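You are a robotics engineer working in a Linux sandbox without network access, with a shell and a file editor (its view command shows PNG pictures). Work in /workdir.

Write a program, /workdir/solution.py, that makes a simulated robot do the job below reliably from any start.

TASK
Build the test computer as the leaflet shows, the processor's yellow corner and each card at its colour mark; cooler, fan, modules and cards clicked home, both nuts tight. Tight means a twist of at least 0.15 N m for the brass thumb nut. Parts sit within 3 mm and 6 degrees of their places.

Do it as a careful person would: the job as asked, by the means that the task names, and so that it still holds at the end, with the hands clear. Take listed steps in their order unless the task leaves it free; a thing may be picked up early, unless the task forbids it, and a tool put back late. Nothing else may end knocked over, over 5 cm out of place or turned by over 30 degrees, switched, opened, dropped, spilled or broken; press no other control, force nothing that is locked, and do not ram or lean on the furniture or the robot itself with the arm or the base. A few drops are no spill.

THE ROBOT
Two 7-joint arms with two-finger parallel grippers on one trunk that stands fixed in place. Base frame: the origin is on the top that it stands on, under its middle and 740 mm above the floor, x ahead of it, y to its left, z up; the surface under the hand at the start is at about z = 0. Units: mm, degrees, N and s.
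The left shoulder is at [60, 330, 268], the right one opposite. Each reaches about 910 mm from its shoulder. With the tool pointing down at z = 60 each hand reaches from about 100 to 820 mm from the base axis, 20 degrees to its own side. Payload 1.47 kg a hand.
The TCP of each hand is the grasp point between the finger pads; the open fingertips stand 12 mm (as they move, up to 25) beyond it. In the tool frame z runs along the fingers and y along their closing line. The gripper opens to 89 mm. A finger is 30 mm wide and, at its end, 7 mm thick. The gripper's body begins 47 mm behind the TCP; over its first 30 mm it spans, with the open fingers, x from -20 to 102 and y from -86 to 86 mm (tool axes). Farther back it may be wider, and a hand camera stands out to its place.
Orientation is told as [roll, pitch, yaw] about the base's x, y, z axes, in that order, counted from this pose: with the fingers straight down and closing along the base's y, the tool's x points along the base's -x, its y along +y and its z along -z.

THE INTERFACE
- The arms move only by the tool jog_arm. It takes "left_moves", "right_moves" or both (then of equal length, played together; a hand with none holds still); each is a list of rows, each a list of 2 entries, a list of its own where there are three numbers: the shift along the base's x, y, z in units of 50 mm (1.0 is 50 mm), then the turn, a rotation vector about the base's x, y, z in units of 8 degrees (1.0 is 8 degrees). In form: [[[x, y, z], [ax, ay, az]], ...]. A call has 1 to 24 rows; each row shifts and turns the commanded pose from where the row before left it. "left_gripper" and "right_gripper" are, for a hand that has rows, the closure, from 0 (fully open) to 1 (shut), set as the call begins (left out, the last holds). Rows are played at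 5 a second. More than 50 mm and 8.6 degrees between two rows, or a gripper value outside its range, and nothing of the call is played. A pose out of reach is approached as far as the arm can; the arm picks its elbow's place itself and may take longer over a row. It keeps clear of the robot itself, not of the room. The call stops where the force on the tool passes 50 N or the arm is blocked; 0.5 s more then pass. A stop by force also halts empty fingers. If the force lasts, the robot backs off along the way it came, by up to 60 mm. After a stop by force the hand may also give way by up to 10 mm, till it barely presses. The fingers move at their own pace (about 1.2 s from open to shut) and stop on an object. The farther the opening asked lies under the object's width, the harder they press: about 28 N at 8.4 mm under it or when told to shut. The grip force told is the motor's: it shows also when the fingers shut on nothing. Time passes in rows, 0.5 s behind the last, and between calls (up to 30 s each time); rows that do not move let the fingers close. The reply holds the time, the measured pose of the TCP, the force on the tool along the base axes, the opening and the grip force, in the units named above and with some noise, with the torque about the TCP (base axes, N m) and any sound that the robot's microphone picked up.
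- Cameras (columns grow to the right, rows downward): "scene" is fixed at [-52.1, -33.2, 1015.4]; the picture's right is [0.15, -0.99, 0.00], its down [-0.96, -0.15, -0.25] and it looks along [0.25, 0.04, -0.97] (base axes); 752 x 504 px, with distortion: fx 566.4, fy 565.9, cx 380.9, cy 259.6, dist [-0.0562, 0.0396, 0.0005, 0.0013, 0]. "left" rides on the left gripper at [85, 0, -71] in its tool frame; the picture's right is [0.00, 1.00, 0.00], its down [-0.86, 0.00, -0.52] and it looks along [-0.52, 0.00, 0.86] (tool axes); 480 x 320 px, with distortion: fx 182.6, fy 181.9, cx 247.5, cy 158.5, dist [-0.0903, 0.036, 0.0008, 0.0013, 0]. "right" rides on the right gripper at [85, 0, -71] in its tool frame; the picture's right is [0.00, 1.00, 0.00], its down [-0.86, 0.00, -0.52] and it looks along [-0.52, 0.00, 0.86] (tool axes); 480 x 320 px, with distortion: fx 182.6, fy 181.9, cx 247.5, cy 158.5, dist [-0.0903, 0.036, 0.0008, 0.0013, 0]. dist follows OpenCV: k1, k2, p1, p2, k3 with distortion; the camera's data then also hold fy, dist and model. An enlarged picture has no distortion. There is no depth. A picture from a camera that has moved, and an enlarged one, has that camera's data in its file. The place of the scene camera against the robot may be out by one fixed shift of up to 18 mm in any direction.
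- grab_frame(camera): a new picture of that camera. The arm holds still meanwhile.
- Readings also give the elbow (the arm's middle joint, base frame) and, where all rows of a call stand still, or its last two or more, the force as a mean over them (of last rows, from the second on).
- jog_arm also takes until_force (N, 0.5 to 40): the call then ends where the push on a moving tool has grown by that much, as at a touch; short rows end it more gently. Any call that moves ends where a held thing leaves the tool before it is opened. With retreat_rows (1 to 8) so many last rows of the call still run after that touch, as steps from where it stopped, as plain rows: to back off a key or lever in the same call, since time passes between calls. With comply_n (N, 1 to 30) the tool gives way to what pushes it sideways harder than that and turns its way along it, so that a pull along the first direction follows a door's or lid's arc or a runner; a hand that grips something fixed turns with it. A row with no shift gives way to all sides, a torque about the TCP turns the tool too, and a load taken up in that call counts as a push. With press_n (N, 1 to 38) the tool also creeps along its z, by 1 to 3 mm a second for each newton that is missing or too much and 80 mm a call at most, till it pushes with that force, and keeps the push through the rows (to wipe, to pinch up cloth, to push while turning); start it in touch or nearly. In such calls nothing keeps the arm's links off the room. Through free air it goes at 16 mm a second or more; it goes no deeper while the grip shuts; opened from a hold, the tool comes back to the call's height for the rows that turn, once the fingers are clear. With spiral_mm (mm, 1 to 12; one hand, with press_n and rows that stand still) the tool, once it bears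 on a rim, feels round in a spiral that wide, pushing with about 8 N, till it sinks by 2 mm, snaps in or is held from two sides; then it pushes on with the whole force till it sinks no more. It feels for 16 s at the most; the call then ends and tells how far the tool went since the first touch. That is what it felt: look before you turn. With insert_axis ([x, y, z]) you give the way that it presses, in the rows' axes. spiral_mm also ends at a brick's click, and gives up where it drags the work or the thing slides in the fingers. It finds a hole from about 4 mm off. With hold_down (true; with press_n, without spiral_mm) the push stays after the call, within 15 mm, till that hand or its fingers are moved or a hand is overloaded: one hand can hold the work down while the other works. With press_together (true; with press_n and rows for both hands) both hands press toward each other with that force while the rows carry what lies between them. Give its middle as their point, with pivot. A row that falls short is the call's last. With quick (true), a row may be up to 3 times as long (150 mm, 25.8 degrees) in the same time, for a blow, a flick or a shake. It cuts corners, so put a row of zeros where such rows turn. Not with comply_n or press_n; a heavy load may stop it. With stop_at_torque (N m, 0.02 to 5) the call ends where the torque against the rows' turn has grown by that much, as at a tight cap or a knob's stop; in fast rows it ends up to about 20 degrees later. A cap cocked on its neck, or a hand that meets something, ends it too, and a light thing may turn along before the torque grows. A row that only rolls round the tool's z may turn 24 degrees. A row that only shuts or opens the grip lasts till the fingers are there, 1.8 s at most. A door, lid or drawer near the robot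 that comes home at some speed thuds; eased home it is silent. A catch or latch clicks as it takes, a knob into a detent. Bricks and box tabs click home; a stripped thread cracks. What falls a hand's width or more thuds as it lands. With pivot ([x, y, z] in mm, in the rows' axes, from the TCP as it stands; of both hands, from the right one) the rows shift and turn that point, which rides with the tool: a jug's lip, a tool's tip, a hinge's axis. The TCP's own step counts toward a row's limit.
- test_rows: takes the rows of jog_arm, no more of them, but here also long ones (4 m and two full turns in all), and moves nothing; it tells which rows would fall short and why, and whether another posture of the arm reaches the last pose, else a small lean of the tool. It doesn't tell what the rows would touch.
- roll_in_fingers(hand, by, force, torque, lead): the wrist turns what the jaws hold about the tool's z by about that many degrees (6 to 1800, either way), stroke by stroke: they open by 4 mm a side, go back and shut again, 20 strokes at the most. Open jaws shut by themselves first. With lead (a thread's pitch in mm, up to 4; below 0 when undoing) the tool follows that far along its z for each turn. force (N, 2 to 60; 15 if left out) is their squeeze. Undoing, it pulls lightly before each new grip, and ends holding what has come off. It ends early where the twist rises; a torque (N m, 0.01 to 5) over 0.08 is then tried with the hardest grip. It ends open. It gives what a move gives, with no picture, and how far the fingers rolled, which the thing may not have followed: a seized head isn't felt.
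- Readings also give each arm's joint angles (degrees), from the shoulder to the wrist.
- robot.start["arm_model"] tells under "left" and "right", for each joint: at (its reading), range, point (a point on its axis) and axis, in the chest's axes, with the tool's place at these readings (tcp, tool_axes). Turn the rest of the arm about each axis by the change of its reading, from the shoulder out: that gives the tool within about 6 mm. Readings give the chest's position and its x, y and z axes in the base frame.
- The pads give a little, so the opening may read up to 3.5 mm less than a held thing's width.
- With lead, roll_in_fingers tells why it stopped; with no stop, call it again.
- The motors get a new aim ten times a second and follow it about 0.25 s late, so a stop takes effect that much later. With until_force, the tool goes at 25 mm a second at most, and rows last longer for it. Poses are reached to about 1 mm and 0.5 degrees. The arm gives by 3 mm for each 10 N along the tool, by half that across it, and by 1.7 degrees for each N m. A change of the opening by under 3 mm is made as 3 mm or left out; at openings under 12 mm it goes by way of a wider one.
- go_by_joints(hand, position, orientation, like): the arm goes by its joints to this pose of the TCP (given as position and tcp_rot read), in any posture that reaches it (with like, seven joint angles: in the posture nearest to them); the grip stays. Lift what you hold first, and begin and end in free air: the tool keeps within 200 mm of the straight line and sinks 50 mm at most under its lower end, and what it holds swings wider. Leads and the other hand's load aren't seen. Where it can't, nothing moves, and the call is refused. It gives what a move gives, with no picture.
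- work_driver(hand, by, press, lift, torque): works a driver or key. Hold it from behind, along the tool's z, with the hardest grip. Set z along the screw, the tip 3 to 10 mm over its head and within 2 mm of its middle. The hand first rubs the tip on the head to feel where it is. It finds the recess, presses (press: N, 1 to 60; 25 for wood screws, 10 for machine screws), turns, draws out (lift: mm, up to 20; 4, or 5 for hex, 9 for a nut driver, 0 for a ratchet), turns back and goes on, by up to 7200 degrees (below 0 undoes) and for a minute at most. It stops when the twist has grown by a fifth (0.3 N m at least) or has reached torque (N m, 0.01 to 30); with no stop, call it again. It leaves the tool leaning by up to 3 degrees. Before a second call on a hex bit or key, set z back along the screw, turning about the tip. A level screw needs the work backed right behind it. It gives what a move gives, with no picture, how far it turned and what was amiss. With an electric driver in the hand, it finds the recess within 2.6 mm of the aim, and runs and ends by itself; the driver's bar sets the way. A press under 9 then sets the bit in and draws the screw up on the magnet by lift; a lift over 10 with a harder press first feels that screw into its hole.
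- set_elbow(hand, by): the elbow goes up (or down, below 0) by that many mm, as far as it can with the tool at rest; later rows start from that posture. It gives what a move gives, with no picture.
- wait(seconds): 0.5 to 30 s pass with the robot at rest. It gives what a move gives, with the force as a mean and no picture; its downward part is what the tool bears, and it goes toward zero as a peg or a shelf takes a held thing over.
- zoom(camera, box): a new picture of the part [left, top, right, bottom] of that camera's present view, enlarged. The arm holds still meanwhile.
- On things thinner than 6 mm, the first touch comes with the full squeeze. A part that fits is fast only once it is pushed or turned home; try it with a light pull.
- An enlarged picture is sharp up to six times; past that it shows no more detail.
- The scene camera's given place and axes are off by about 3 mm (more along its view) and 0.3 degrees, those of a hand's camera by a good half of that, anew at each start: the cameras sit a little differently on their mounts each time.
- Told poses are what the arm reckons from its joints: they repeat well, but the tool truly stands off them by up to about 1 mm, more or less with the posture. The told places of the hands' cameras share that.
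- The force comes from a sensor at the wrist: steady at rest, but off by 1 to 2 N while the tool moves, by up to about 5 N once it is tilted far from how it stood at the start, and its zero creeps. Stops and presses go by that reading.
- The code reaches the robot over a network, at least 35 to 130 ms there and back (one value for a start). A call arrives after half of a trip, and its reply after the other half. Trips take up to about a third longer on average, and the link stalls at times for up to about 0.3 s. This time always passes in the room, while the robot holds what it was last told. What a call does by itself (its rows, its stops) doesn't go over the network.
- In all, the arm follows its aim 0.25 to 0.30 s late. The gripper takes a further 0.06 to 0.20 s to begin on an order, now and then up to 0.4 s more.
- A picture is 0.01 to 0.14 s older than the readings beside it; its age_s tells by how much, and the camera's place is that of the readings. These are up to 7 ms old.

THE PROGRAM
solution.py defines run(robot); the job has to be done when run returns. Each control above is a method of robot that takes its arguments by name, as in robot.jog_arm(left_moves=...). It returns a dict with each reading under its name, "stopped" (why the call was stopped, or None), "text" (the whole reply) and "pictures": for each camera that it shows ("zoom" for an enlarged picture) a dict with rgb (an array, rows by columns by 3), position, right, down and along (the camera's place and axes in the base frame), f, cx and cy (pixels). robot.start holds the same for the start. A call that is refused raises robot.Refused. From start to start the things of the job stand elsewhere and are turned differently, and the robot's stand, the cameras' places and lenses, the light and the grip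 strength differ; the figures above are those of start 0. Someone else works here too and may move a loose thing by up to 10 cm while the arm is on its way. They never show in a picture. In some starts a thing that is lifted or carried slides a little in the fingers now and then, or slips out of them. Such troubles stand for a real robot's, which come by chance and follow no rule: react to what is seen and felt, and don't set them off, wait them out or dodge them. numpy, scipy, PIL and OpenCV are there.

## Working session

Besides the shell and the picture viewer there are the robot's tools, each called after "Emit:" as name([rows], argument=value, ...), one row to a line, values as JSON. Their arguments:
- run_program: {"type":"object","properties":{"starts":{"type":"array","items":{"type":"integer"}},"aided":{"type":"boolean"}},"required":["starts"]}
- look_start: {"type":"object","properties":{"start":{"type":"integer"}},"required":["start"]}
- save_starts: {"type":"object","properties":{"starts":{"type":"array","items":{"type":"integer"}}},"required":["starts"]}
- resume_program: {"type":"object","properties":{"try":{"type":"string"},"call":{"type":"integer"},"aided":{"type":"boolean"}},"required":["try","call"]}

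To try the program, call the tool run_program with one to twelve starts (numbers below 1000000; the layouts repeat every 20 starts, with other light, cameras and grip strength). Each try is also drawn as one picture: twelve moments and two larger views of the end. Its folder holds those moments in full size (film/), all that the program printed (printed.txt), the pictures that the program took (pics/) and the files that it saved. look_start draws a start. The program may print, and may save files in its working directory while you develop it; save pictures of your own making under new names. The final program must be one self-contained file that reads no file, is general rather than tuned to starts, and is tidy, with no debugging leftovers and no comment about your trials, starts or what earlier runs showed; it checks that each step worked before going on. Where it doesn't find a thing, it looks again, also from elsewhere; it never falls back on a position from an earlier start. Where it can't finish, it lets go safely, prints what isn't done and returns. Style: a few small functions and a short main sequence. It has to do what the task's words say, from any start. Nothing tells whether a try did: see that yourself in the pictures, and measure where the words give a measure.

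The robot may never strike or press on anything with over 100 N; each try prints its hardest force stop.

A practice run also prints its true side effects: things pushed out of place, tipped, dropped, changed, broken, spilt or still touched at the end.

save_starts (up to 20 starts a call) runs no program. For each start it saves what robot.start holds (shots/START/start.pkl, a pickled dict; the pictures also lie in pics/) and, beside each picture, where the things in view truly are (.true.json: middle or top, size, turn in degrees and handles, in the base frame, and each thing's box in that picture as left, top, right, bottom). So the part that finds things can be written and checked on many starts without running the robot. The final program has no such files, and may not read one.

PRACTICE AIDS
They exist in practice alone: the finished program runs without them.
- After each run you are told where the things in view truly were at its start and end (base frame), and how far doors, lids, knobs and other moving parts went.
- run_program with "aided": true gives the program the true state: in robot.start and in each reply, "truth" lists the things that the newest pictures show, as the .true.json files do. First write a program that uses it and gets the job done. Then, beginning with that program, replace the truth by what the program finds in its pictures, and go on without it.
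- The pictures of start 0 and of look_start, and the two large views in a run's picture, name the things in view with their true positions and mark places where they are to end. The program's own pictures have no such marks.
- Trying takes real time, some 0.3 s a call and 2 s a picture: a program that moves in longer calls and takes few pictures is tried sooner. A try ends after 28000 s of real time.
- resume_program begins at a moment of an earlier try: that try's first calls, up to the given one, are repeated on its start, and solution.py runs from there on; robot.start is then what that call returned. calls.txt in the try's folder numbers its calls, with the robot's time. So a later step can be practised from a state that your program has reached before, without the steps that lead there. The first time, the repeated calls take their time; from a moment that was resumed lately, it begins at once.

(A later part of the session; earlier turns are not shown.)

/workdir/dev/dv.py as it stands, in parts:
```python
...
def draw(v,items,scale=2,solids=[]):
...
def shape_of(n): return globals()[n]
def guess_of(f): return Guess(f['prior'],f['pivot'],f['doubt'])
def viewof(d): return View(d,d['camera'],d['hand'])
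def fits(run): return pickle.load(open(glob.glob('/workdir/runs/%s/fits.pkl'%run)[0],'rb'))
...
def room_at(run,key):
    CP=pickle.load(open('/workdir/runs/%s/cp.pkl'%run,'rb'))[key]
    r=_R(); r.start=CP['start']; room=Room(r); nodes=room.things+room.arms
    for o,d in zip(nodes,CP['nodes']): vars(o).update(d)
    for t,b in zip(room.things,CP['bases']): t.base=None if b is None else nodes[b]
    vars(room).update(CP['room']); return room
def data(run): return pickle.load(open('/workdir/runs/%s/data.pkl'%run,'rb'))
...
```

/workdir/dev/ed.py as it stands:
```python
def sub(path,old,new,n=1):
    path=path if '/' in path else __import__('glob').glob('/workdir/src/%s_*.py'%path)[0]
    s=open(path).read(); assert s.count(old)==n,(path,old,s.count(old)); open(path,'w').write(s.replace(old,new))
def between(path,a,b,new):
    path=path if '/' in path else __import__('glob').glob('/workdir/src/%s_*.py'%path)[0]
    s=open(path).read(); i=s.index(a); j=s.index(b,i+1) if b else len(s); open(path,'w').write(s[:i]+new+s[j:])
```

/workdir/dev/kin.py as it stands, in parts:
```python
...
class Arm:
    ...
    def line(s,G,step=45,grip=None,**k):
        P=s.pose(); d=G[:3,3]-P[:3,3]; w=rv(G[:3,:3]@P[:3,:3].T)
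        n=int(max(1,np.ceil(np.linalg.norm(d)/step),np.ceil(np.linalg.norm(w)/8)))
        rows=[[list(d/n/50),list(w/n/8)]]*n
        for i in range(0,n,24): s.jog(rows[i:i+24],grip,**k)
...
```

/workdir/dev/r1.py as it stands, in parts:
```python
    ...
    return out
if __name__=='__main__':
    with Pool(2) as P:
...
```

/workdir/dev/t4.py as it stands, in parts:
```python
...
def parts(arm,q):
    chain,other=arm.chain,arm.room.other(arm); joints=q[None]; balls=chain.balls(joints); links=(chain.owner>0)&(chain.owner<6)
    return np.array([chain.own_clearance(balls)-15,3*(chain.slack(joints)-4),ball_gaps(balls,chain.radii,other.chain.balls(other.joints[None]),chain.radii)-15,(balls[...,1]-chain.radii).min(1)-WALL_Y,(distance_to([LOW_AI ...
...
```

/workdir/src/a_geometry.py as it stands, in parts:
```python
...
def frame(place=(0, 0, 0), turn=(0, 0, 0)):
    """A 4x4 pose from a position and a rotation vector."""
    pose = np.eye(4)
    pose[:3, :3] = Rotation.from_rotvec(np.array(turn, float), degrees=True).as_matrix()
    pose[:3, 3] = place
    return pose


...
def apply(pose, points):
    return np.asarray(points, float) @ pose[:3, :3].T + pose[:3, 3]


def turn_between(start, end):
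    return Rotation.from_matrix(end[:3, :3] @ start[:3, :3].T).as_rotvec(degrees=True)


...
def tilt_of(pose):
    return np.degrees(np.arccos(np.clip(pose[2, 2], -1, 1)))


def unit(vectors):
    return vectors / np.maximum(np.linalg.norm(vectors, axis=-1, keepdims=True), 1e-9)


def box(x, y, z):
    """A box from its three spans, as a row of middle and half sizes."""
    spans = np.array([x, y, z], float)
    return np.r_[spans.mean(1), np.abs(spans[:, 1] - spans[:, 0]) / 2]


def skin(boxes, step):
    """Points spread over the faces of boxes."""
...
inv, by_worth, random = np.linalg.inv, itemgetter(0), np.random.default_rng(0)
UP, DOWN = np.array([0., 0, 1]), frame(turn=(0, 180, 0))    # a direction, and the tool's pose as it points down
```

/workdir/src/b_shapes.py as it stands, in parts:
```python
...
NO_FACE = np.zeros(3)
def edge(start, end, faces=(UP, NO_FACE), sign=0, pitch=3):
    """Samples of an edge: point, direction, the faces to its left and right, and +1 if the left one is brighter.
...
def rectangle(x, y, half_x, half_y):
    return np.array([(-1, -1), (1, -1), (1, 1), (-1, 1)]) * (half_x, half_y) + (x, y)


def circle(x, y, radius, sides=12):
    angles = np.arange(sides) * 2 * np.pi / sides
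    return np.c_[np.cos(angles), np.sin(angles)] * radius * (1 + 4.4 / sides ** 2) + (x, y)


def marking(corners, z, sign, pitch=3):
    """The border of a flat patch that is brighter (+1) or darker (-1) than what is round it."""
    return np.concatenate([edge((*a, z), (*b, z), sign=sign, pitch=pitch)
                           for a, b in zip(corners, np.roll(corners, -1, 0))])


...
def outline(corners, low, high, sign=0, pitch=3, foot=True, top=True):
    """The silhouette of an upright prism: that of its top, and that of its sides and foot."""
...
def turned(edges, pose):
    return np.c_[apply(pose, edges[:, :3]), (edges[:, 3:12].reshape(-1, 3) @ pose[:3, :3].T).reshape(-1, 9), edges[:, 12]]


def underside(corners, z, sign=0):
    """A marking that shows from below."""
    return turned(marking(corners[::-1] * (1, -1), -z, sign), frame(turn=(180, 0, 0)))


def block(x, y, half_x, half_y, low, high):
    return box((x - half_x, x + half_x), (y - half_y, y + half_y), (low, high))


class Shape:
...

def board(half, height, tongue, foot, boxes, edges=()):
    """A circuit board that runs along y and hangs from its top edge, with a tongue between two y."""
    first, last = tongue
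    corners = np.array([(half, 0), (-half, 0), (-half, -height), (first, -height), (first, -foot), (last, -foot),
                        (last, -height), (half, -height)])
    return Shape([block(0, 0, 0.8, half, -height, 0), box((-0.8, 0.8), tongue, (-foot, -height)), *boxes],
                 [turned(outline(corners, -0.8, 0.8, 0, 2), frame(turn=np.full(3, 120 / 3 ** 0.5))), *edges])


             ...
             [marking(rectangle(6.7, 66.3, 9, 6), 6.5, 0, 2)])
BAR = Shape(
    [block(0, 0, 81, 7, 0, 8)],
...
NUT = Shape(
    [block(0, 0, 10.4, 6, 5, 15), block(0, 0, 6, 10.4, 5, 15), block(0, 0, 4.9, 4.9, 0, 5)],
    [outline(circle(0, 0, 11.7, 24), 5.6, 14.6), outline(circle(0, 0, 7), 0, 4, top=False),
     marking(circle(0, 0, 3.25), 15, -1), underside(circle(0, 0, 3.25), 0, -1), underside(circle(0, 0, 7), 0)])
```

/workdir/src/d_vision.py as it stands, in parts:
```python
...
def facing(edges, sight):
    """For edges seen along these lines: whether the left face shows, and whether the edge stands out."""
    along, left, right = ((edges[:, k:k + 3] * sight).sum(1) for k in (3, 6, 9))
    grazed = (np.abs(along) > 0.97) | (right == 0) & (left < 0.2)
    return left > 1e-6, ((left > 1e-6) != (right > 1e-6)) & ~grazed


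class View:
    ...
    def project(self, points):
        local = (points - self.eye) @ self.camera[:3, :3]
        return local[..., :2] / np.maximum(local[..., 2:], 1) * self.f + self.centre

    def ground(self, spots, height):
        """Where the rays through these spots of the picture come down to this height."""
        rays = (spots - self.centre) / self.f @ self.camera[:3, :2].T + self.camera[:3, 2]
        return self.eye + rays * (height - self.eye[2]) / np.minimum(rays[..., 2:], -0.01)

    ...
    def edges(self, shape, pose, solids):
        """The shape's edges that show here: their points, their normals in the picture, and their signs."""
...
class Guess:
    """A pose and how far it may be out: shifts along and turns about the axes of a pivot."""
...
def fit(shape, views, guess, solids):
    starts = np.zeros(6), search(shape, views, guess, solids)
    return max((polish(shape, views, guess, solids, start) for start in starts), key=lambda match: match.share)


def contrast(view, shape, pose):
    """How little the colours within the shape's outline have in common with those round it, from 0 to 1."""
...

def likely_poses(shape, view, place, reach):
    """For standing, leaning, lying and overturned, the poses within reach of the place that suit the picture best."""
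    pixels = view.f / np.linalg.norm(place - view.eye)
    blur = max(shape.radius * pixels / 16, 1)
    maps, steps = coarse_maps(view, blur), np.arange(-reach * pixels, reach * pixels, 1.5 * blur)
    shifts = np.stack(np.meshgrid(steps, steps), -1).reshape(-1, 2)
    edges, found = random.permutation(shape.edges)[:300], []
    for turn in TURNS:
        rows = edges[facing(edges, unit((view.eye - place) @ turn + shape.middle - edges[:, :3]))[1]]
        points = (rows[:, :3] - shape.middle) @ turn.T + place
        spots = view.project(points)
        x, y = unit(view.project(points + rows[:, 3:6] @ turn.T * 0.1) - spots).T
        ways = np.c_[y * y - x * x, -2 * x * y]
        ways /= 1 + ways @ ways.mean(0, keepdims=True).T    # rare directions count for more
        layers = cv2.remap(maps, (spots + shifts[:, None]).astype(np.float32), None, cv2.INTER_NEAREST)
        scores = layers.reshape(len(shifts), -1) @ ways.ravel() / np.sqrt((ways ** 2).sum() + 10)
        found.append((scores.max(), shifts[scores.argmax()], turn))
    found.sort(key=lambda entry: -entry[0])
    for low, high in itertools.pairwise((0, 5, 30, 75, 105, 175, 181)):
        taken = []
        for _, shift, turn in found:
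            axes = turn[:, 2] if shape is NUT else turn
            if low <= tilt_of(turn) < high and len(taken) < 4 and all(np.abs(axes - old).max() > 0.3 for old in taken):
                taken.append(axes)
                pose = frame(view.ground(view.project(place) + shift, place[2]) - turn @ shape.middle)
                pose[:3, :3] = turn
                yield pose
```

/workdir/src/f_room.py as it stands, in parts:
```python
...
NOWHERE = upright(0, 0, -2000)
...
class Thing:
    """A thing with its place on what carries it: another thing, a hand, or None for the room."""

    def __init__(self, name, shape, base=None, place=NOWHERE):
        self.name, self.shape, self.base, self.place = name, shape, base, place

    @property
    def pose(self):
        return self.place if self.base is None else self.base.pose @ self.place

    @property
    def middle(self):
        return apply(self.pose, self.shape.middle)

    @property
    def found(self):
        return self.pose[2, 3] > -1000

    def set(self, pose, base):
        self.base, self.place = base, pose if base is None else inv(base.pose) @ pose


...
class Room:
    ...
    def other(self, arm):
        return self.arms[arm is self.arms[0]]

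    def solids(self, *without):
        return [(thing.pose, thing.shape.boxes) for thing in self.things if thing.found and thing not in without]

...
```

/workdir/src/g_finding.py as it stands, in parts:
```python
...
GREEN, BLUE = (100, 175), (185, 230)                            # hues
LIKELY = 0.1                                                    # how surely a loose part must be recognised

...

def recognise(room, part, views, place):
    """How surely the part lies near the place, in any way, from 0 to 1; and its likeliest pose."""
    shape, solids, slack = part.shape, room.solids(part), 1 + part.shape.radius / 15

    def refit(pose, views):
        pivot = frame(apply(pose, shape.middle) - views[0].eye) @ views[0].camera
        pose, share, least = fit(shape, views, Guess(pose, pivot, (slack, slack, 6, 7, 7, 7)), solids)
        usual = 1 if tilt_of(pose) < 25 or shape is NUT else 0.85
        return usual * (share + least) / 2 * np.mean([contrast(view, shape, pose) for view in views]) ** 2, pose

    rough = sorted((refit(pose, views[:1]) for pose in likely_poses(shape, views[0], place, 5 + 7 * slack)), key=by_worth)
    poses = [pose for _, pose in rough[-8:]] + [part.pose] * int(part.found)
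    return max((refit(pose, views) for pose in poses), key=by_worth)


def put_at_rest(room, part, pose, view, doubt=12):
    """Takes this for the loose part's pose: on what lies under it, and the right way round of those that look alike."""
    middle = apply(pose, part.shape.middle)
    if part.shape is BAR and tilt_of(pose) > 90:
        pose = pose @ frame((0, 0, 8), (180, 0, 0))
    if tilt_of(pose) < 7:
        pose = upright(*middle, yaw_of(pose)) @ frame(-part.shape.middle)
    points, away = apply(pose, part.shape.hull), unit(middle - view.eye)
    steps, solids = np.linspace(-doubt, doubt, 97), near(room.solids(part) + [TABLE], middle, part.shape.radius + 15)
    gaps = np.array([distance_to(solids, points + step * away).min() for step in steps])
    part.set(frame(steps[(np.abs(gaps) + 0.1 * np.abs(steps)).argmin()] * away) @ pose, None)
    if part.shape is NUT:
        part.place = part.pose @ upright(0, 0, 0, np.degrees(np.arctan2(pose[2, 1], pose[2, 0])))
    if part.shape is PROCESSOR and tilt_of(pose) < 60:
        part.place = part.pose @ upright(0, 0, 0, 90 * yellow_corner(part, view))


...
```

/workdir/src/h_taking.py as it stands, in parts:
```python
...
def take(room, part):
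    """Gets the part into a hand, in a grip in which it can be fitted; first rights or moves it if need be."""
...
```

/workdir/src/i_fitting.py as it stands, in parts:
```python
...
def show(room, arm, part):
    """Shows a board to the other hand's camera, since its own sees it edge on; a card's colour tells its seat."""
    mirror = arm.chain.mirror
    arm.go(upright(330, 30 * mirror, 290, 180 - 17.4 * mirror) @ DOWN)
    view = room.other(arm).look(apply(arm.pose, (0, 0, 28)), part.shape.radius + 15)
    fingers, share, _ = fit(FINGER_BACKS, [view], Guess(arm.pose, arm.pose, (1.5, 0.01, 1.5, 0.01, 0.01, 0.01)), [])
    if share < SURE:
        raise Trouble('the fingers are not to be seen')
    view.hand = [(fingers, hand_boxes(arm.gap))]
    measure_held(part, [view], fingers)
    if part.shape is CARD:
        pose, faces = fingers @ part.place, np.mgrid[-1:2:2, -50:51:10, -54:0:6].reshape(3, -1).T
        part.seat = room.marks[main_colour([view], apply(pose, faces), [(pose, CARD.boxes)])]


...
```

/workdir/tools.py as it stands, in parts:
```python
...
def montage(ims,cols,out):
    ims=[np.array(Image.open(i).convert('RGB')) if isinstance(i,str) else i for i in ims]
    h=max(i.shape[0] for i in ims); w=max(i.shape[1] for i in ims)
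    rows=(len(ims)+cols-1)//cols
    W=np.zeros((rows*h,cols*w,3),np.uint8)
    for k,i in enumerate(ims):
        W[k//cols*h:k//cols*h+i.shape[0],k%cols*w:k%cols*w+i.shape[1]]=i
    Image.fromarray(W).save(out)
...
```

View /workdir/v/a.png

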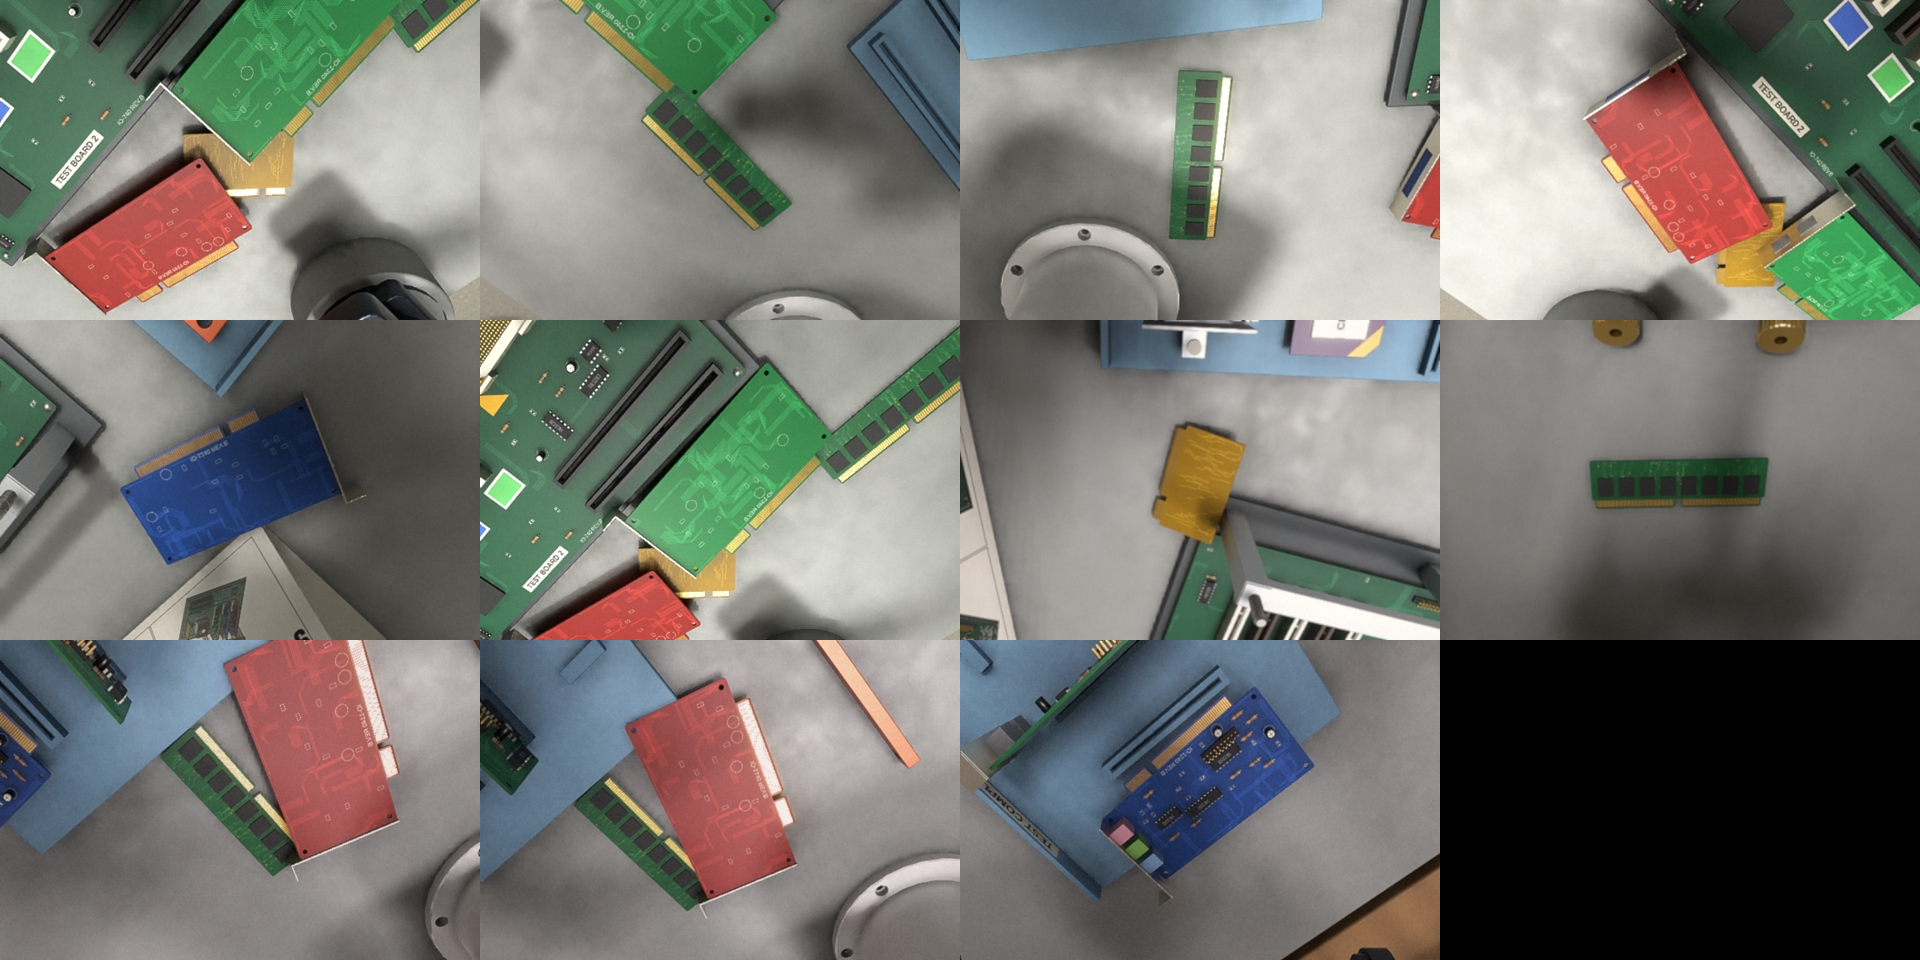

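```bash
cd /workdir && PYTHONPATH=$PYTHONPATH:dev python3 - <<'E'
from dv import *
got={}
for r in ('043_start44','043_start46','043_start48','043_start49','043_start40'):
    F=fits(r)
    for k,f in enumerate(F):
        if k and F[k-1]['name']=='FINGER_BACKS' and f['share']>.7:
            v=viewof(f['views'][0]); side=int(np.sign(apply(inv(f['pose']),v.eye)[0])); got.setdefault((f['name'],side),(v,f['pose']))
ims=[]
for (n,side),(v,pose) in sorted(got.items()):
    y,z=np.meshgrid(np.arange(-80,80,.25),np.arange(5,-75,-.25)); P=np.dstack([np.full_like(y,.8*side),y,z])
    im=cv2.remap(v.rgb,v.project(apply(pose,P)).astype(np.float32),None,cv2.INTER_CUBIC).clip(0,255).astype(np.uint8)
    for t in range(-70,71,10): cv2.line(im,((t+80)*4,312),((t+80)*4,320),(255,0,0) if t else (0,0,255),1)
    for t in range(0,71,10): cv2.line(im,(0,(t+5)*4),(10,(t+5)*4),(255,0,0),1)
    cv2.putText(im,'%s %d'%(n,side),(14,20),0,.6,(255,255,0),2); ims.append(im)
montage(ims,3,'v/a.png'); print(sorted(got))
E
```

```text
[('CARD', -1), ('MEMORY', -1), ('MEMORY', 1), ('REGULATOR', -1), ('REGULATOR', 1)]
```

View /workdir/v/a.png

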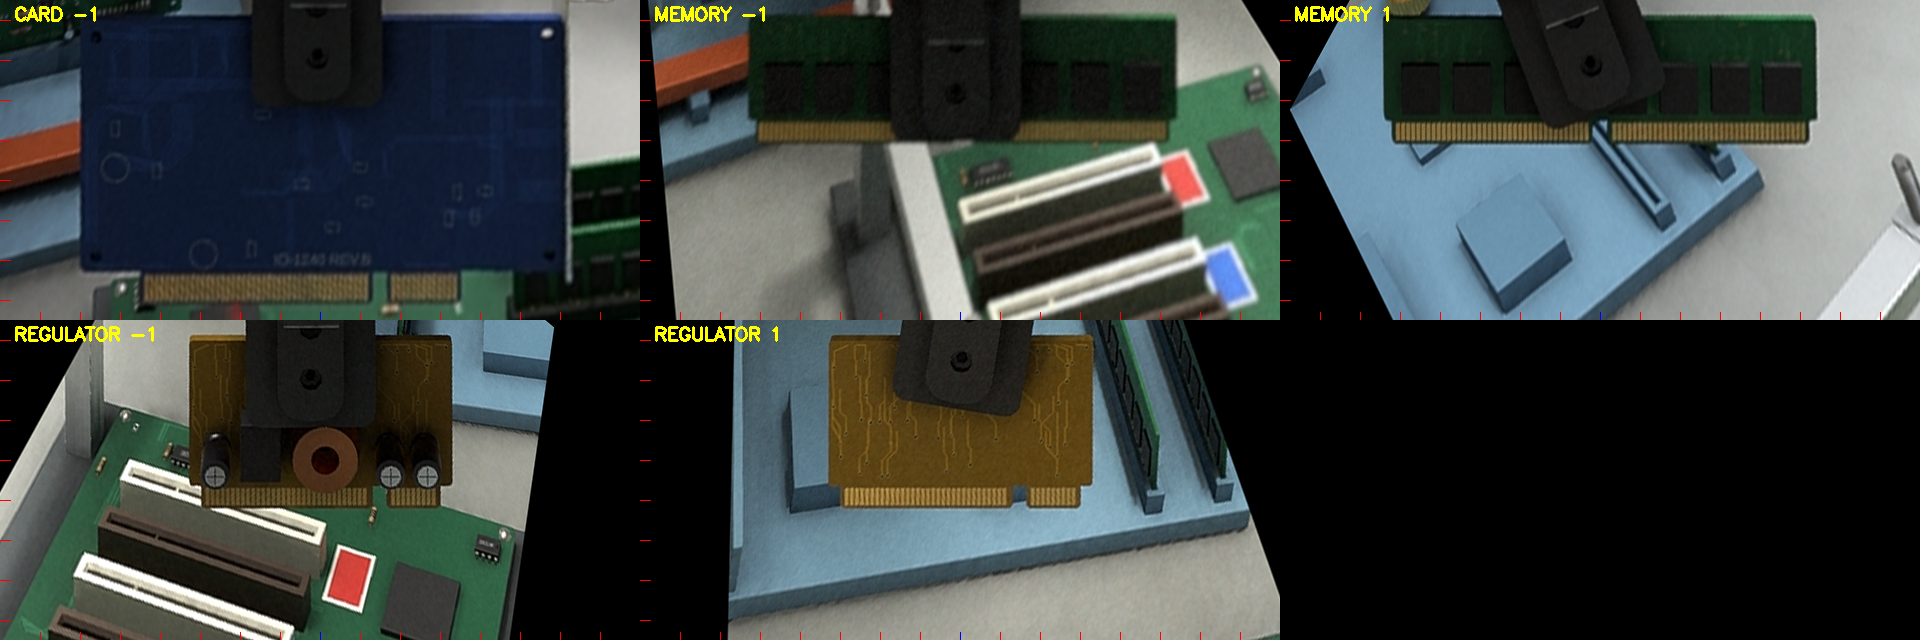

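```bash
cd /workdir && PYTHONPATH=$PYTHONPATH:dev python3 - <<'E'
from dv import *
for r in ('043_start44','043_start46','043_start48','043_start49','043_start40'):
    F=fits(r)
    for k,f in enumerate(F):
        if k and F[k-1]['name']=='FINGER_BACKS' and f['share']>.7 and f['name']=='REGULATOR':
            v=viewof(f['views'][0]); e=apply(inv(f['pose']),v.eye)
            if e[0]<0:
                out=[]
                for y,z,x in ((-26.2,-34,-9.2),(17.6,-34,-9.2),(26.7,-34,-9.2),(1.3,-30,-5)):
                    p=np.array([-.8,y,z]); q=p+(e-p)*(x+.8)/(e[0]+.8); out.append(q)
                print(r,e,*out)
E
```

```text
043_start49 [-332.02   -5.9   292.11] [ -9.2  -25.69 -25.73] [ -9.2   17.   -25.73] [ -9.2   25.87 -25.73] [ -5.     1.21 -25.92]
```

```bash
cd /workdir && python3 - <<'E'
import sys; sys.path.append('dev')
from ed import *
between('b','def board(','BAR = Shape','''def board(half, height, tongue, notch, foot, boxes, edges=()):
    """A circuit board that runs along y and hangs from its top edge, with a notched tongue between two y."""
    first, last = tongue
    corners = np.array([(half, 0), (-half, 0), (-half, -height), (first, -height), (first, -foot), (notch - 2, -foot),
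                        (notch - 2, -height), (notch + 2, -height), (notch + 2, -foot), (last, -foot),
                        (last, -height), (half, -height)])
    lines = [edge((first, -height, 0.8 * side), (last, -height, 0.8 * side), (side * UP, NO_FACE)) for side in (-1, 1)]
    return Shape([block(0, 0, 0.8, half, -height, 0), box((-0.8, 0.8), tongue, (-foot, -height)), *boxes],
                 [turned(np.concatenate([outline(corners, -0.8, 0.8, 0, 2), *lines]), ON_EDGE), *edges])


ON_EDGE = frame(turn=np.full(3, 120 / 3 ** 0.5))
REGULATOR = board(33, 37, (-30, 30), 15, 42, [block(-4.5, 0, 4, 30, -34, -17)],
                  [turned(underside(circle(y, -25.7, 3, 8), -9.2), ON_EDGE) for y in (-25.7, 17, 25.9)])
MEMORY = board(54, 26, (-52, 52), 0, 31, [block(0, 0, 1.8, 50, -24, -12)])
CARD = board(60, 62, (-45.5, 34.5), 15, 70,
             [block(5, 0, 4, 58, -60, -20), block(6.7, 60.7, 9, 0.5, -62, 6.5), block(6.7, 66.3, 9, 6, 5.5, 6.5)],
             [marking(rectangle(6.7, 66.3, 9, 6), 6.5, 0, 2)])
''')
sub('g',"""    poses = [pose for _, pose in rough[-8:]] + [part.pose] * int(part.found)
    return max((refit(pose, views) for pose in poses), key=by_worth)
""","""    poses = [pose for _, pose in rough[-8:]] + [part.pose] * int(part.found)
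    best = max((refit(pose, views) for pose in poses), key=by_worth)
    flips = [frame(part.core) @ frame(turn=180 * axis) @ frame(-part.core) for axis in np.eye(3) if part.kind.is_board]
    return max([best] + [refit(best[1] @ flip, views) for flip in flips], key=by_worth)
""")
sub('f',"""    @property
    def gripped_pose""","""    @property
    def core(self):
        \"\"\"The middle of what the fingers take.\"\"\"
        return self.shape.skin[:, 2].min() / 2 * UP if self.kind.is_board else self.shape.middle

    @property
    def gripped_pose""")
E
cat > dev/b2.py <<'E'
from dv import *
from multiprocessing import Pool
S=[(r,k) for r in ('044_start50','044_start53','044_start57','045_start55','045_start57') for k in range(len(data(r)))]
def one(a):
    cv2.setNumThreads(1); r,k=a; d=data(r)[k]; room=room_at(r,'end'); t=d['truth']; c=np.array(t['centre'],float)
    part=room.parts[3 if 'regul' in t['name'] else 4 if 'mem' in t['name'] else 6]
    for p in room.parts[3:9]:
        if p.base is None: p.place=NOWHERE
    part.set(NOWHERE,None); far=viewof(d['far']); t0=time.time()
    w0,p0=recognise(room,part,[far],np.r_[c[:2]+(4,-4),15]); put_at_rest(room,part,p0,far); m0=part.middle
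    views=[viewof(v) for v in d['views']]; w,p=recognise(room,part,views,part.middle); put_at_rest(room,part,p,views[0],4)
    fl=[fit(part.shape,views,Guess(p@frame(part.core)@frame(turn=180*ax)@frame(-part.core),frame(part.middle),(2,2,2,2,2,2)),room.solids(part)).share for ax in np.r_[np.zeros((1,3)),np.eye(3)]]
    print(r,k,t['name'][:6],'far %.2f t%.0f e%s | %.2f t%.0f/%d e%s'%(w0,tilt_of(p0),(m0-c).round(),w,tilt_of(p),t['tilt'],(part.middle-c).round(1)),np.array(fl),'%.0fs'%(time.time()-t0),flush=True)
    return draw(views[0],[(part.shape,p)],1,[])
if __name__=='__main__':
    with Pool(2) as P: montage(P.map(one,S),4,'v/a.png')
E
PYTHONPATH=$PYTHONPATH:dev python3 dev/b2.py
```

```text
044_start50 0 memory far 0.62 t19 e[-9. -2. 11.] | 0.73 t0/105 e[-47.9   2.6  11.6] [0.93 0.87 0.87 0.93] 17s
044_start50 2 modem  far 0.60 t86 e[ 0. -0.  2.] | 0.53 t90/86 e[0.2 1.8 3.1] [0.69 0.52 0.62 0.63] 19s
044_start50 1 video  far 0.51 t124 e[ -4.   7. -11.] | 0.39 t53/54 e[ 4.4 -3.1 -9.6] [0.7  0.61 0.51 0.48] 16s
044_start53 0 video  far 0.37 t31 e[-11.   5. -26.] | 0.23 t153/27 e[-15.5  10.7 -20.7] [0.56 0.58 0.45 0.41] 17s
044_start57 0 regula far 0.82 t19 e[ 1. -1. -4.] | 0.87 t18/20 e[ 0.2 -1.7  2.3] [0.91 0.59 0.42 0.6 ] 16s
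045_start55 1 memory far 0.52 t85 e[ 2. -1.  3.] | 0.57 t83/90 e[2.4 1.9 0.9] [0.86 0.62 0.62 0.86] 20s
045_start55 0 regula far 0.18 t79 e[ 32. -18.   6.] | 0.21 t88/90 e[ 35.5 -26.6   9.9] [0.52 0.48 0.38 0.39] 18s
045_start55 2 memory far 0.45 t22 e[11. 16. 25.] | 0.26 t51/90 e[ 4.5  1.8 15.3] [0.48 0.43 0.43 0.48] 20s
045_start55 3 video  far 0.62 t97 e[  3. -10.   3.] | 0.68 t83/83 e[1.9 2.8 2.1] [0.91 0.6  0.51 0.8 ] 21s
045_start55 5 modem  far 0.55 t84 e[ 1. -2.  6.] | 0.62 t83/86 e[ 1.5 -1.2  5.5] [0.88 0.63 0.6  0.76] 20s
045_start55 4 sound  far 0.65 t91 e[1. 0. 0.] | 0.69 t91/90 e[-2.4  1.8  0.5] [0.91 0.56 0.64 0.85] 20s
045_start57 0 regula far 0.57 t66 e[ 1. -1.  3.] | 0.67 t68/71 e[-0.  -1.3  2.4] [0.83 0.7  0.55 0.6 ] 19s
045_start57 1 memory far 0.62 t76 e[1. 2. 6.] | 0.70 t90/90 e[0.  0.8 0.1] [0.85 0.67 0.67 0.85] 20s
045_start57 3 video  far 0.61 t83 e[ 2. -2. 10.] | 0.66 t86/87 e[-2.4 -1.5 -0.5] [0.91 0.65 0.59 0.89] 17s
045_start57 2 memory far 0.43 t107 e[-0. -2.  6.] | 0.55 t96/90 e[-1.2 -0.6 -1.1] [0.84 0.53 0.53 0.84] 17s
045_start57 4 sound  far 0.44 t92 e[-1. -1. -5.] | 0.50 t89/90 e[-0.7  0.6 -4.5] [0.77 0.63 0.4  0.68] 21s
```

View /workdir/v/a.png

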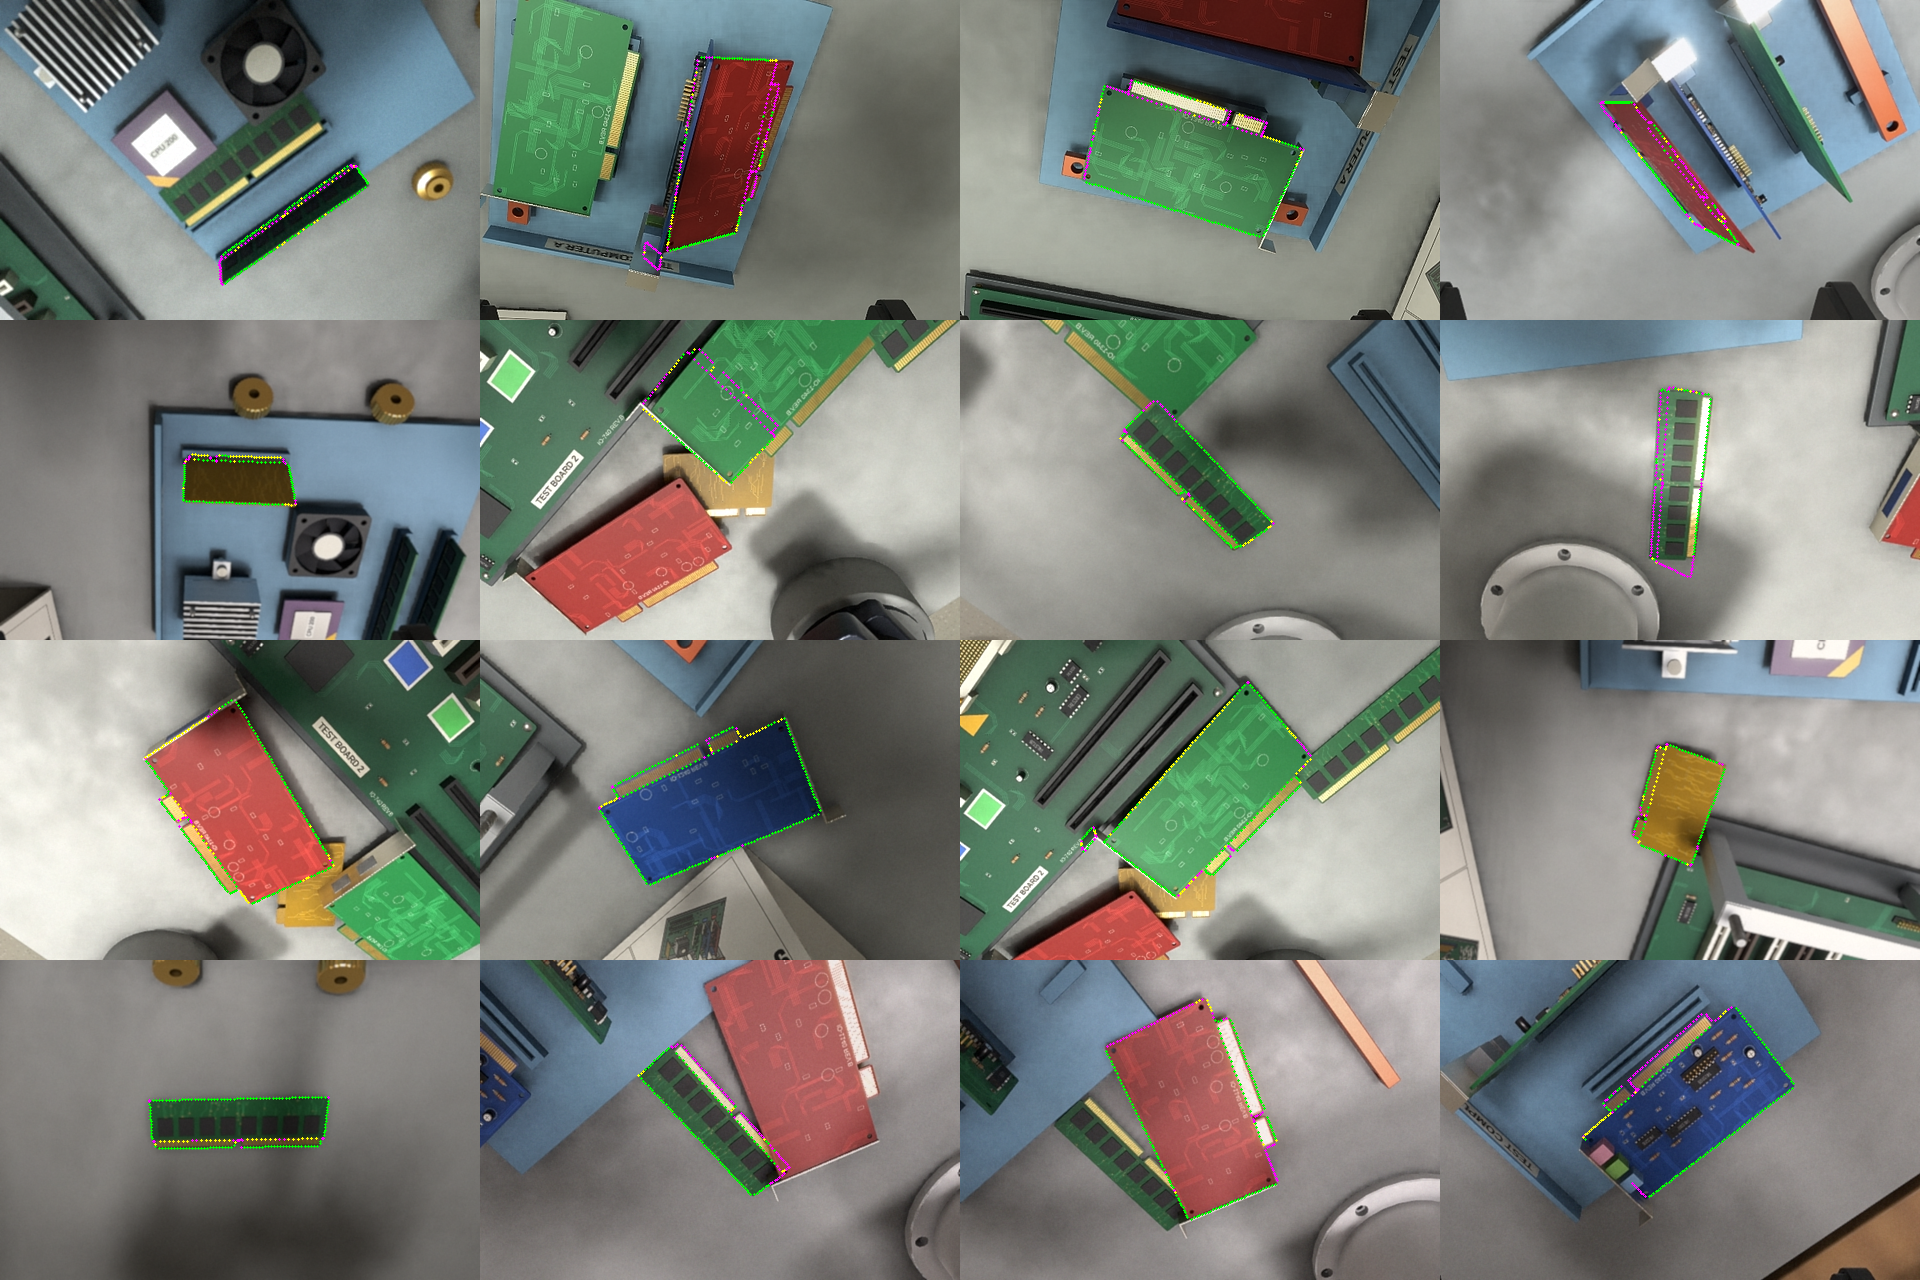

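```bash
cd /workdir && python3 - <<'E'
import sys; sys.path.append('dev')
from ed import *
sub('d','def likely_poses(shape, view, place, reach):','def likely_poses(shape, view, place, reach, bed):')
sub('d','''the poses within reach of the place that suit the picture best."""''','''the poses near the place and on the bed that suit the picture best."""''')
sub('d',"""        rows = edges[facing(edges, unit((view.eye - place) @ turn + shape.middle - edges[:, :3]))[1]]
        points = (rows[:, :3] - shape.middle) @ turn.T + place
""","""        middle = view.ground(view.project(place), bed - ((shape.skin - shape.middle) @ turn[2]).min())
        rows = edges[facing(edges, unit((view.eye - middle) @ turn + shape.middle - edges[:, :3]))[1]]
        points = (rows[:, :3] - shape.middle) @ turn.T + middle
""")
sub('d',"found.append((scores.max(), shifts[scores.argmax()], turn))\n    found.sort(key=lambda entry: -entry[0])",
 "found.append((scores.max(), view.ground(view.project(middle) + shifts[scores.argmax()], middle[2]), turn))\n    found.sort(key=by_worth, reverse=True)")
sub('d',"for _, shift, turn in found:","for _, middle, turn in found:")
sub('d',"pose = frame(view.ground(view.project(place) + shift, place[2]) - turn @ shape.middle)","pose = frame(middle - turn @ shape.middle)")
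between('g','def recognise(','def put_at_rest','''def recognise(room, part, views, place):
    """How surely the part lies near the place, in any way, from 0 to 1; and its likeliest pose."""
    shape, solids, slack, eye = part.shape, room.solids(part), 1 + part.shape.radius / 15, views[0].eye
    twins = [other.middle for other in room.parts if other.shape is shape and other is not part]

    def refit(pose, views):
        pivot = frame(apply(pose, shape.middle) - eye) @ views[0].camera
        pose, share, least = fit(shape, views, Guess(pose, pivot, (slack, slack, 6, 7, 7, 7)), solids)
        sight = unit(apply(pose, shape.middle) - eye)
        alone = all(np.linalg.norm(np.cross(twin - eye, sight)) > 9 for twin in twins)
        usual = 1 if tilt_of(pose) < 25 or shape is NUT else 0.85
        return alone * usual * (share + least) / 2 * np.mean([contrast(view, shape, pose) for view in views]) ** 2, pose

    poses = likely_poses(shape, views[0], place, 5 + 7 * slack, part.bed if part.found else 8)
    poses = [pose for _, pose in sorted((refit(pose, views[:1]) for pose in poses), key=by_worth)[-8:]]
    best = max((refit(pose, views) for pose in poses + [part.pose] * int(part.found)), key=by_worth)
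    for turns in BOARD_TURNS if part.kind.is_board else ():
        poses = [best[1] @ frame(part.core, turn) @ frame(-part.core) for turn in turns]
        best = max(best, *(refit(pose, views) for pose in poses), key=by_worth)
    return best


''')
sub('g',"LIKELY = 0.1 ","BOARD_TURNS = [np.outer(range(-40, 41, 20), (0, 1, 0)), 180 * np.eye(3)] * 2    # a board looks much alike after these\nLIKELY = 0.1 ")
sub('f',"""    @property
    def core(self):""","""    @property
    def bed(self):
        return apply(self.pose, self.shape.hull)[:, 2].min()

    @property
    def core(self):""")
E
PYTHONPATH=$PYTHONPATH:dev python3 dev/b2.py | cut -c5-; python3 - <<'E'
import cv2,sys
sys.path.append('/workdir')
from tools import montage
montage([cv2.resize(cv2.imread('/workdir/shots/%d/pics/000_scene.png'%k)[...,::-1],None,fx=.62,fy=.62,interpolation=cv2.INTER_AREA) for k in (0,3,8,9,12,17)],3,'/workdir/v/b.png')
E
```

```text
start50 0 memory far 0.61 t6 e[-10.  -5.  10.] | 0.50 t104/105 e[ 2.1 -2.3  0.1] [0.83 0.81 0.81 0.83] 25s
start50 2 modem  far 0.61 t87 e[ 0. -0.  2.] | 0.56 t88/86 e[0.4 2.1 2.6] [0.77 0.55 0.62 0.74] 28s
start50 1 video  far 0.74 t51 e[ 1. -1.  5.] | 0.69 t53/54 e[-1.4 -1.   2.7] [0.88 0.51 0.72 0.69] 27s
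start53 0 video  far 0.71 t27 e[-1. -0.  2.] | 0.55 t27/27 e[ 0.6 -0.   0.2] [0.88 0.68 0.54 0.64] 26s
start57 0 regula far 0.83 t19 e[ 2. -2.  4.] | 0.87 t18/20 e[ 0.2 -1.9  2.8] [0.91 0.6  0.43 0.6 ] 24s
start55 1 memory far 0.57 t87 e[ 1. -1.  1.] | 0.55 t84/90 e[2.4 1.9 0.9] [0.86 0.61 0.61 0.86] 29s
start55 0 regula far 0.22 t51 e[ 36. -35.  29.] | 0.23 t8/90 e[ 72.3 -32.3  17.3] [0.62 0.6  0.42 0.56] 23s
start55 2 memory far 0.42 t74 e[ 7.  4. 13.] | 0.47 t78/90 e[3.2 0.8 2.7] [0.8  0.65 0.65 0.81] 28s
start55 3 video  far 0.64 t97 e[  2. -10.   2.] | 0.68 t83/83 e[1.9 2.8 2.1] [0.91 0.59 0.53 0.8 ] 31s
start55 5 modem  far 0.56 t84 e[ 1. -2.  6.] | 0.61 t84/86 e[ 1.5 -1.1  5.3] [0.87 0.63 0.61 0.76] 29s
start55 4 sound  far 0.62 t88 e[2. 2. 7.] | 0.69 t91/90 e[-2.4  1.8  0.5] [0.91 0.56 0.64 0.85] 30s
start57 0 regula far 0.54 t71 e[ 3. -5. 10.] | 0.67 t68/71 e[-0.1 -1.3  2.4] [0.82 0.71 0.55 0.6 ] 27s
start57 1 memory far 0.66 t78 e[2. 1. 2.] | 0.75 t83/90 e[-0.1  1.6  0.8] [0.96 0.66 0.66 0.96] 29s
start57 3 video  far 0.55 t87 e[ 5. -1. 19.] | 0.71 t87/87 e[-1.3 -2.2  1.1] [0.95 0.65 0.59 0.93] 28s
start57 2 memory far 0.40 t57 e[ 5. -5. 28.] | 0.56 t97/90 e[-1.1 -0.6 -0.7] [0.84 0.53 0.53 0.84] 28s
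start57 4 sound  far 0.48 t97 e[-1.  1. -5.] | 0.50 t91/90 e[-0.9  0.3 -2.5] [0.77 0.65 0.48 0.7 ] 29s
```

View /workdir/v/b.png

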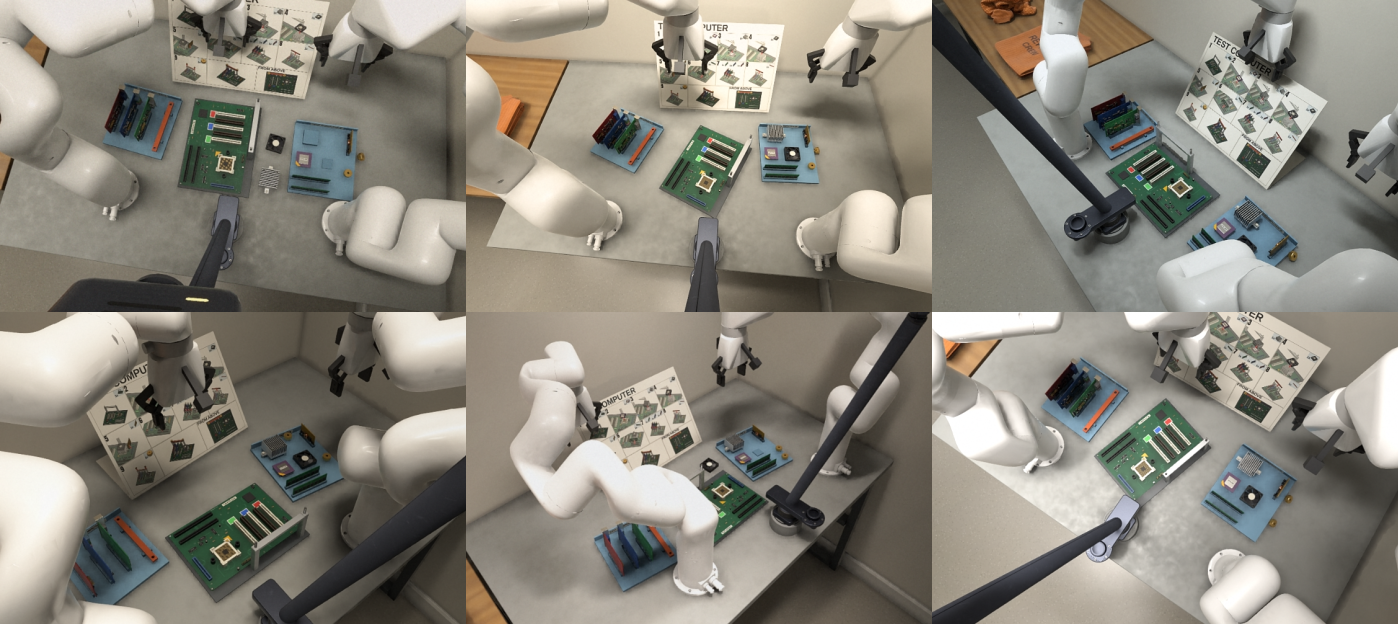

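```bash
cd /workdir && python3 - <<'E'
import sys; sys.path.append('dev')
from ed import *
sub('b',"[marking(rectangle(6.7, 66.3, 9, 6), 6.5, 0, 2)])","[marking(rectangle(6.7, 66.3, 9, 6), 6.5, 0, 2), outline(rectangle(6.7, 60.7, 9, 0.5), -62, 5, top=False)])")
E
cat > dev/b3.py <<'E'
from dv import *
from multiprocessing import Pool
def one(r):
    cv2.setNumThreads(1); out={}; F=fits(r)
    for k,f in enumerate(F):
        if f['name'] in sys.argv[1:] and 'prior' in f:
            m=fit(shape_of(f['name']),[viewof(v) for v in f['views']],guess_of(f),f['solids'])
            D=inv(f['pivot'])@m.pose@inv(f['pose'])@f['pivot']
            kind='show' if not len(f['solids']) else 'far' if f['views'][0]['camera'][2,3]>500 else 'near'
            out.setdefault((f['name'],kind),[]).append([f['share'],m.share,np.abs(apply(m.pose,(0,0,0))-apply(f['pose'],(0,0,0))).max(),np.linalg.norm(turn_between(f['pose'],m.pose))])
    return out
if __name__=='__main__':
    with Pool(2) as P: R=P.map(one,['043_start%d'%s for s in (40,41,44,45,46,48,49)])
    for key in sorted({k for r in R for k in r}):
        A=np.array([x for r in R for x in r.get(key,[])]); print(key,len(A),'mean',A.mean(0),'min',A.min(0)[:2],'p90',np.percentile(A,90,0)[2:],'max',A.max(0)[2:])
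E
export PYTHONPATH=$PYTHONPATH:dev; python3 dev/b3.py CARD MEMORY REGULATOR; python3 dev/b2.py | grep "video\|modem\|sound" | cut -c5-
```

```text
('CARD', 'far') 69 mean [0.79 0.77 0.23 0.3 ] min [0.53 0.53] p90 [0.85 0.82] max [2.   2.14]
('CARD', 'near') 30 mean [0.74 0.73 0.2  0.2 ] min [0.67 0.55] p90 [0.24 0.28] max [2.12 1.97]
('CARD', 'show') 29 mean [0.72 0.67 0.22 0.44] min [0.27 0.3 ] p90 [0.4  0.92] max [1.2  0.97]
('MEMORY', 'far') 27 mean [0.86 0.8  0.49 1.51] min [0.78 0.56] p90 [0.62 2.67] max [7.97 7.09]
('MEMORY', 'near') 28 mean [0.83 0.83 0.07 0.07] min [0.64 0.64] p90 [0.02 0.14] max [1.27 1.02]
('MEMORY', 'show') 22 mean [0.76 0.69 0.05 0.19] min [0.7  0.56] p90 [0.07 0.41] max [0.09 0.46]
('REGULATOR', 'far') 10 mean [0.87 0.88 0.21 0.14] min [0.69 0.69] p90 [0.24 0.17] max [2.1  1.31]
('REGULATOR', 'near') 20 mean [0.83 0.83 0.01 0.1 ] min [0.6  0.62] p90 [0.01 0.17] max [0.06 1.2 ]
('REGULATOR', 'show') 10 mean [0.78 0.69 0.31 0.41] min [0.63 0.52] p90 [0.45 0.56] max [2.64 3.27]
start50 2 modem  far 0.63 t74 e[-0. -1.  3.] | 0.60 t86/86 e[-0.7  2.   1.9] [0.79 0.57 0.6  0.63] 35s
start50 1 video  far 0.75 t52 e[ 1. -1.  4.] | 0.73 t53/54 e[-1.3 -0.5  2.3] [0.93 0.51 0.47 0.56] 34s
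start53 0 video  far 0.69 t27 e[-1. -0.  2.] | 0.53 t27/27 e[0.6 0.1 0.1] [0.85 0.52 0.48 0.54] 33s
start55 3 video  far 0.63 t82 e[3. 2. 1.] | 0.68 t81/83 e[1.8 2.3 1.6] [0.89 0.5  0.49 0.64] 35s
start55 5 modem  far 0.55 t84 e[ 3. -6. 10.] | 0.63 t84/86 e[ 1.4 -1.1  5.2] [0.88 0.62 0.55 0.71] 35s
start55 4 sound  far 0.66 t91 e[1. 1. 0.] | 0.67 t91/90 e[-2.3  1.9  0.6] [0.88 0.5  0.64 0.75] 35s
start57 3 video  far 0.71 t87 e[-3. -2. -1.] | 0.69 t87/87 e[-2.6 -1.4 -0.6] [0.9  0.63 0.49 0.82] 32s
start57 4 sound  far 0.49 t97 e[-1.  1. -5.] | 0.53 t90/90 e[-0.8  0.6 -4.3] [0.8  0.56 0.37 0.67] 35s
```

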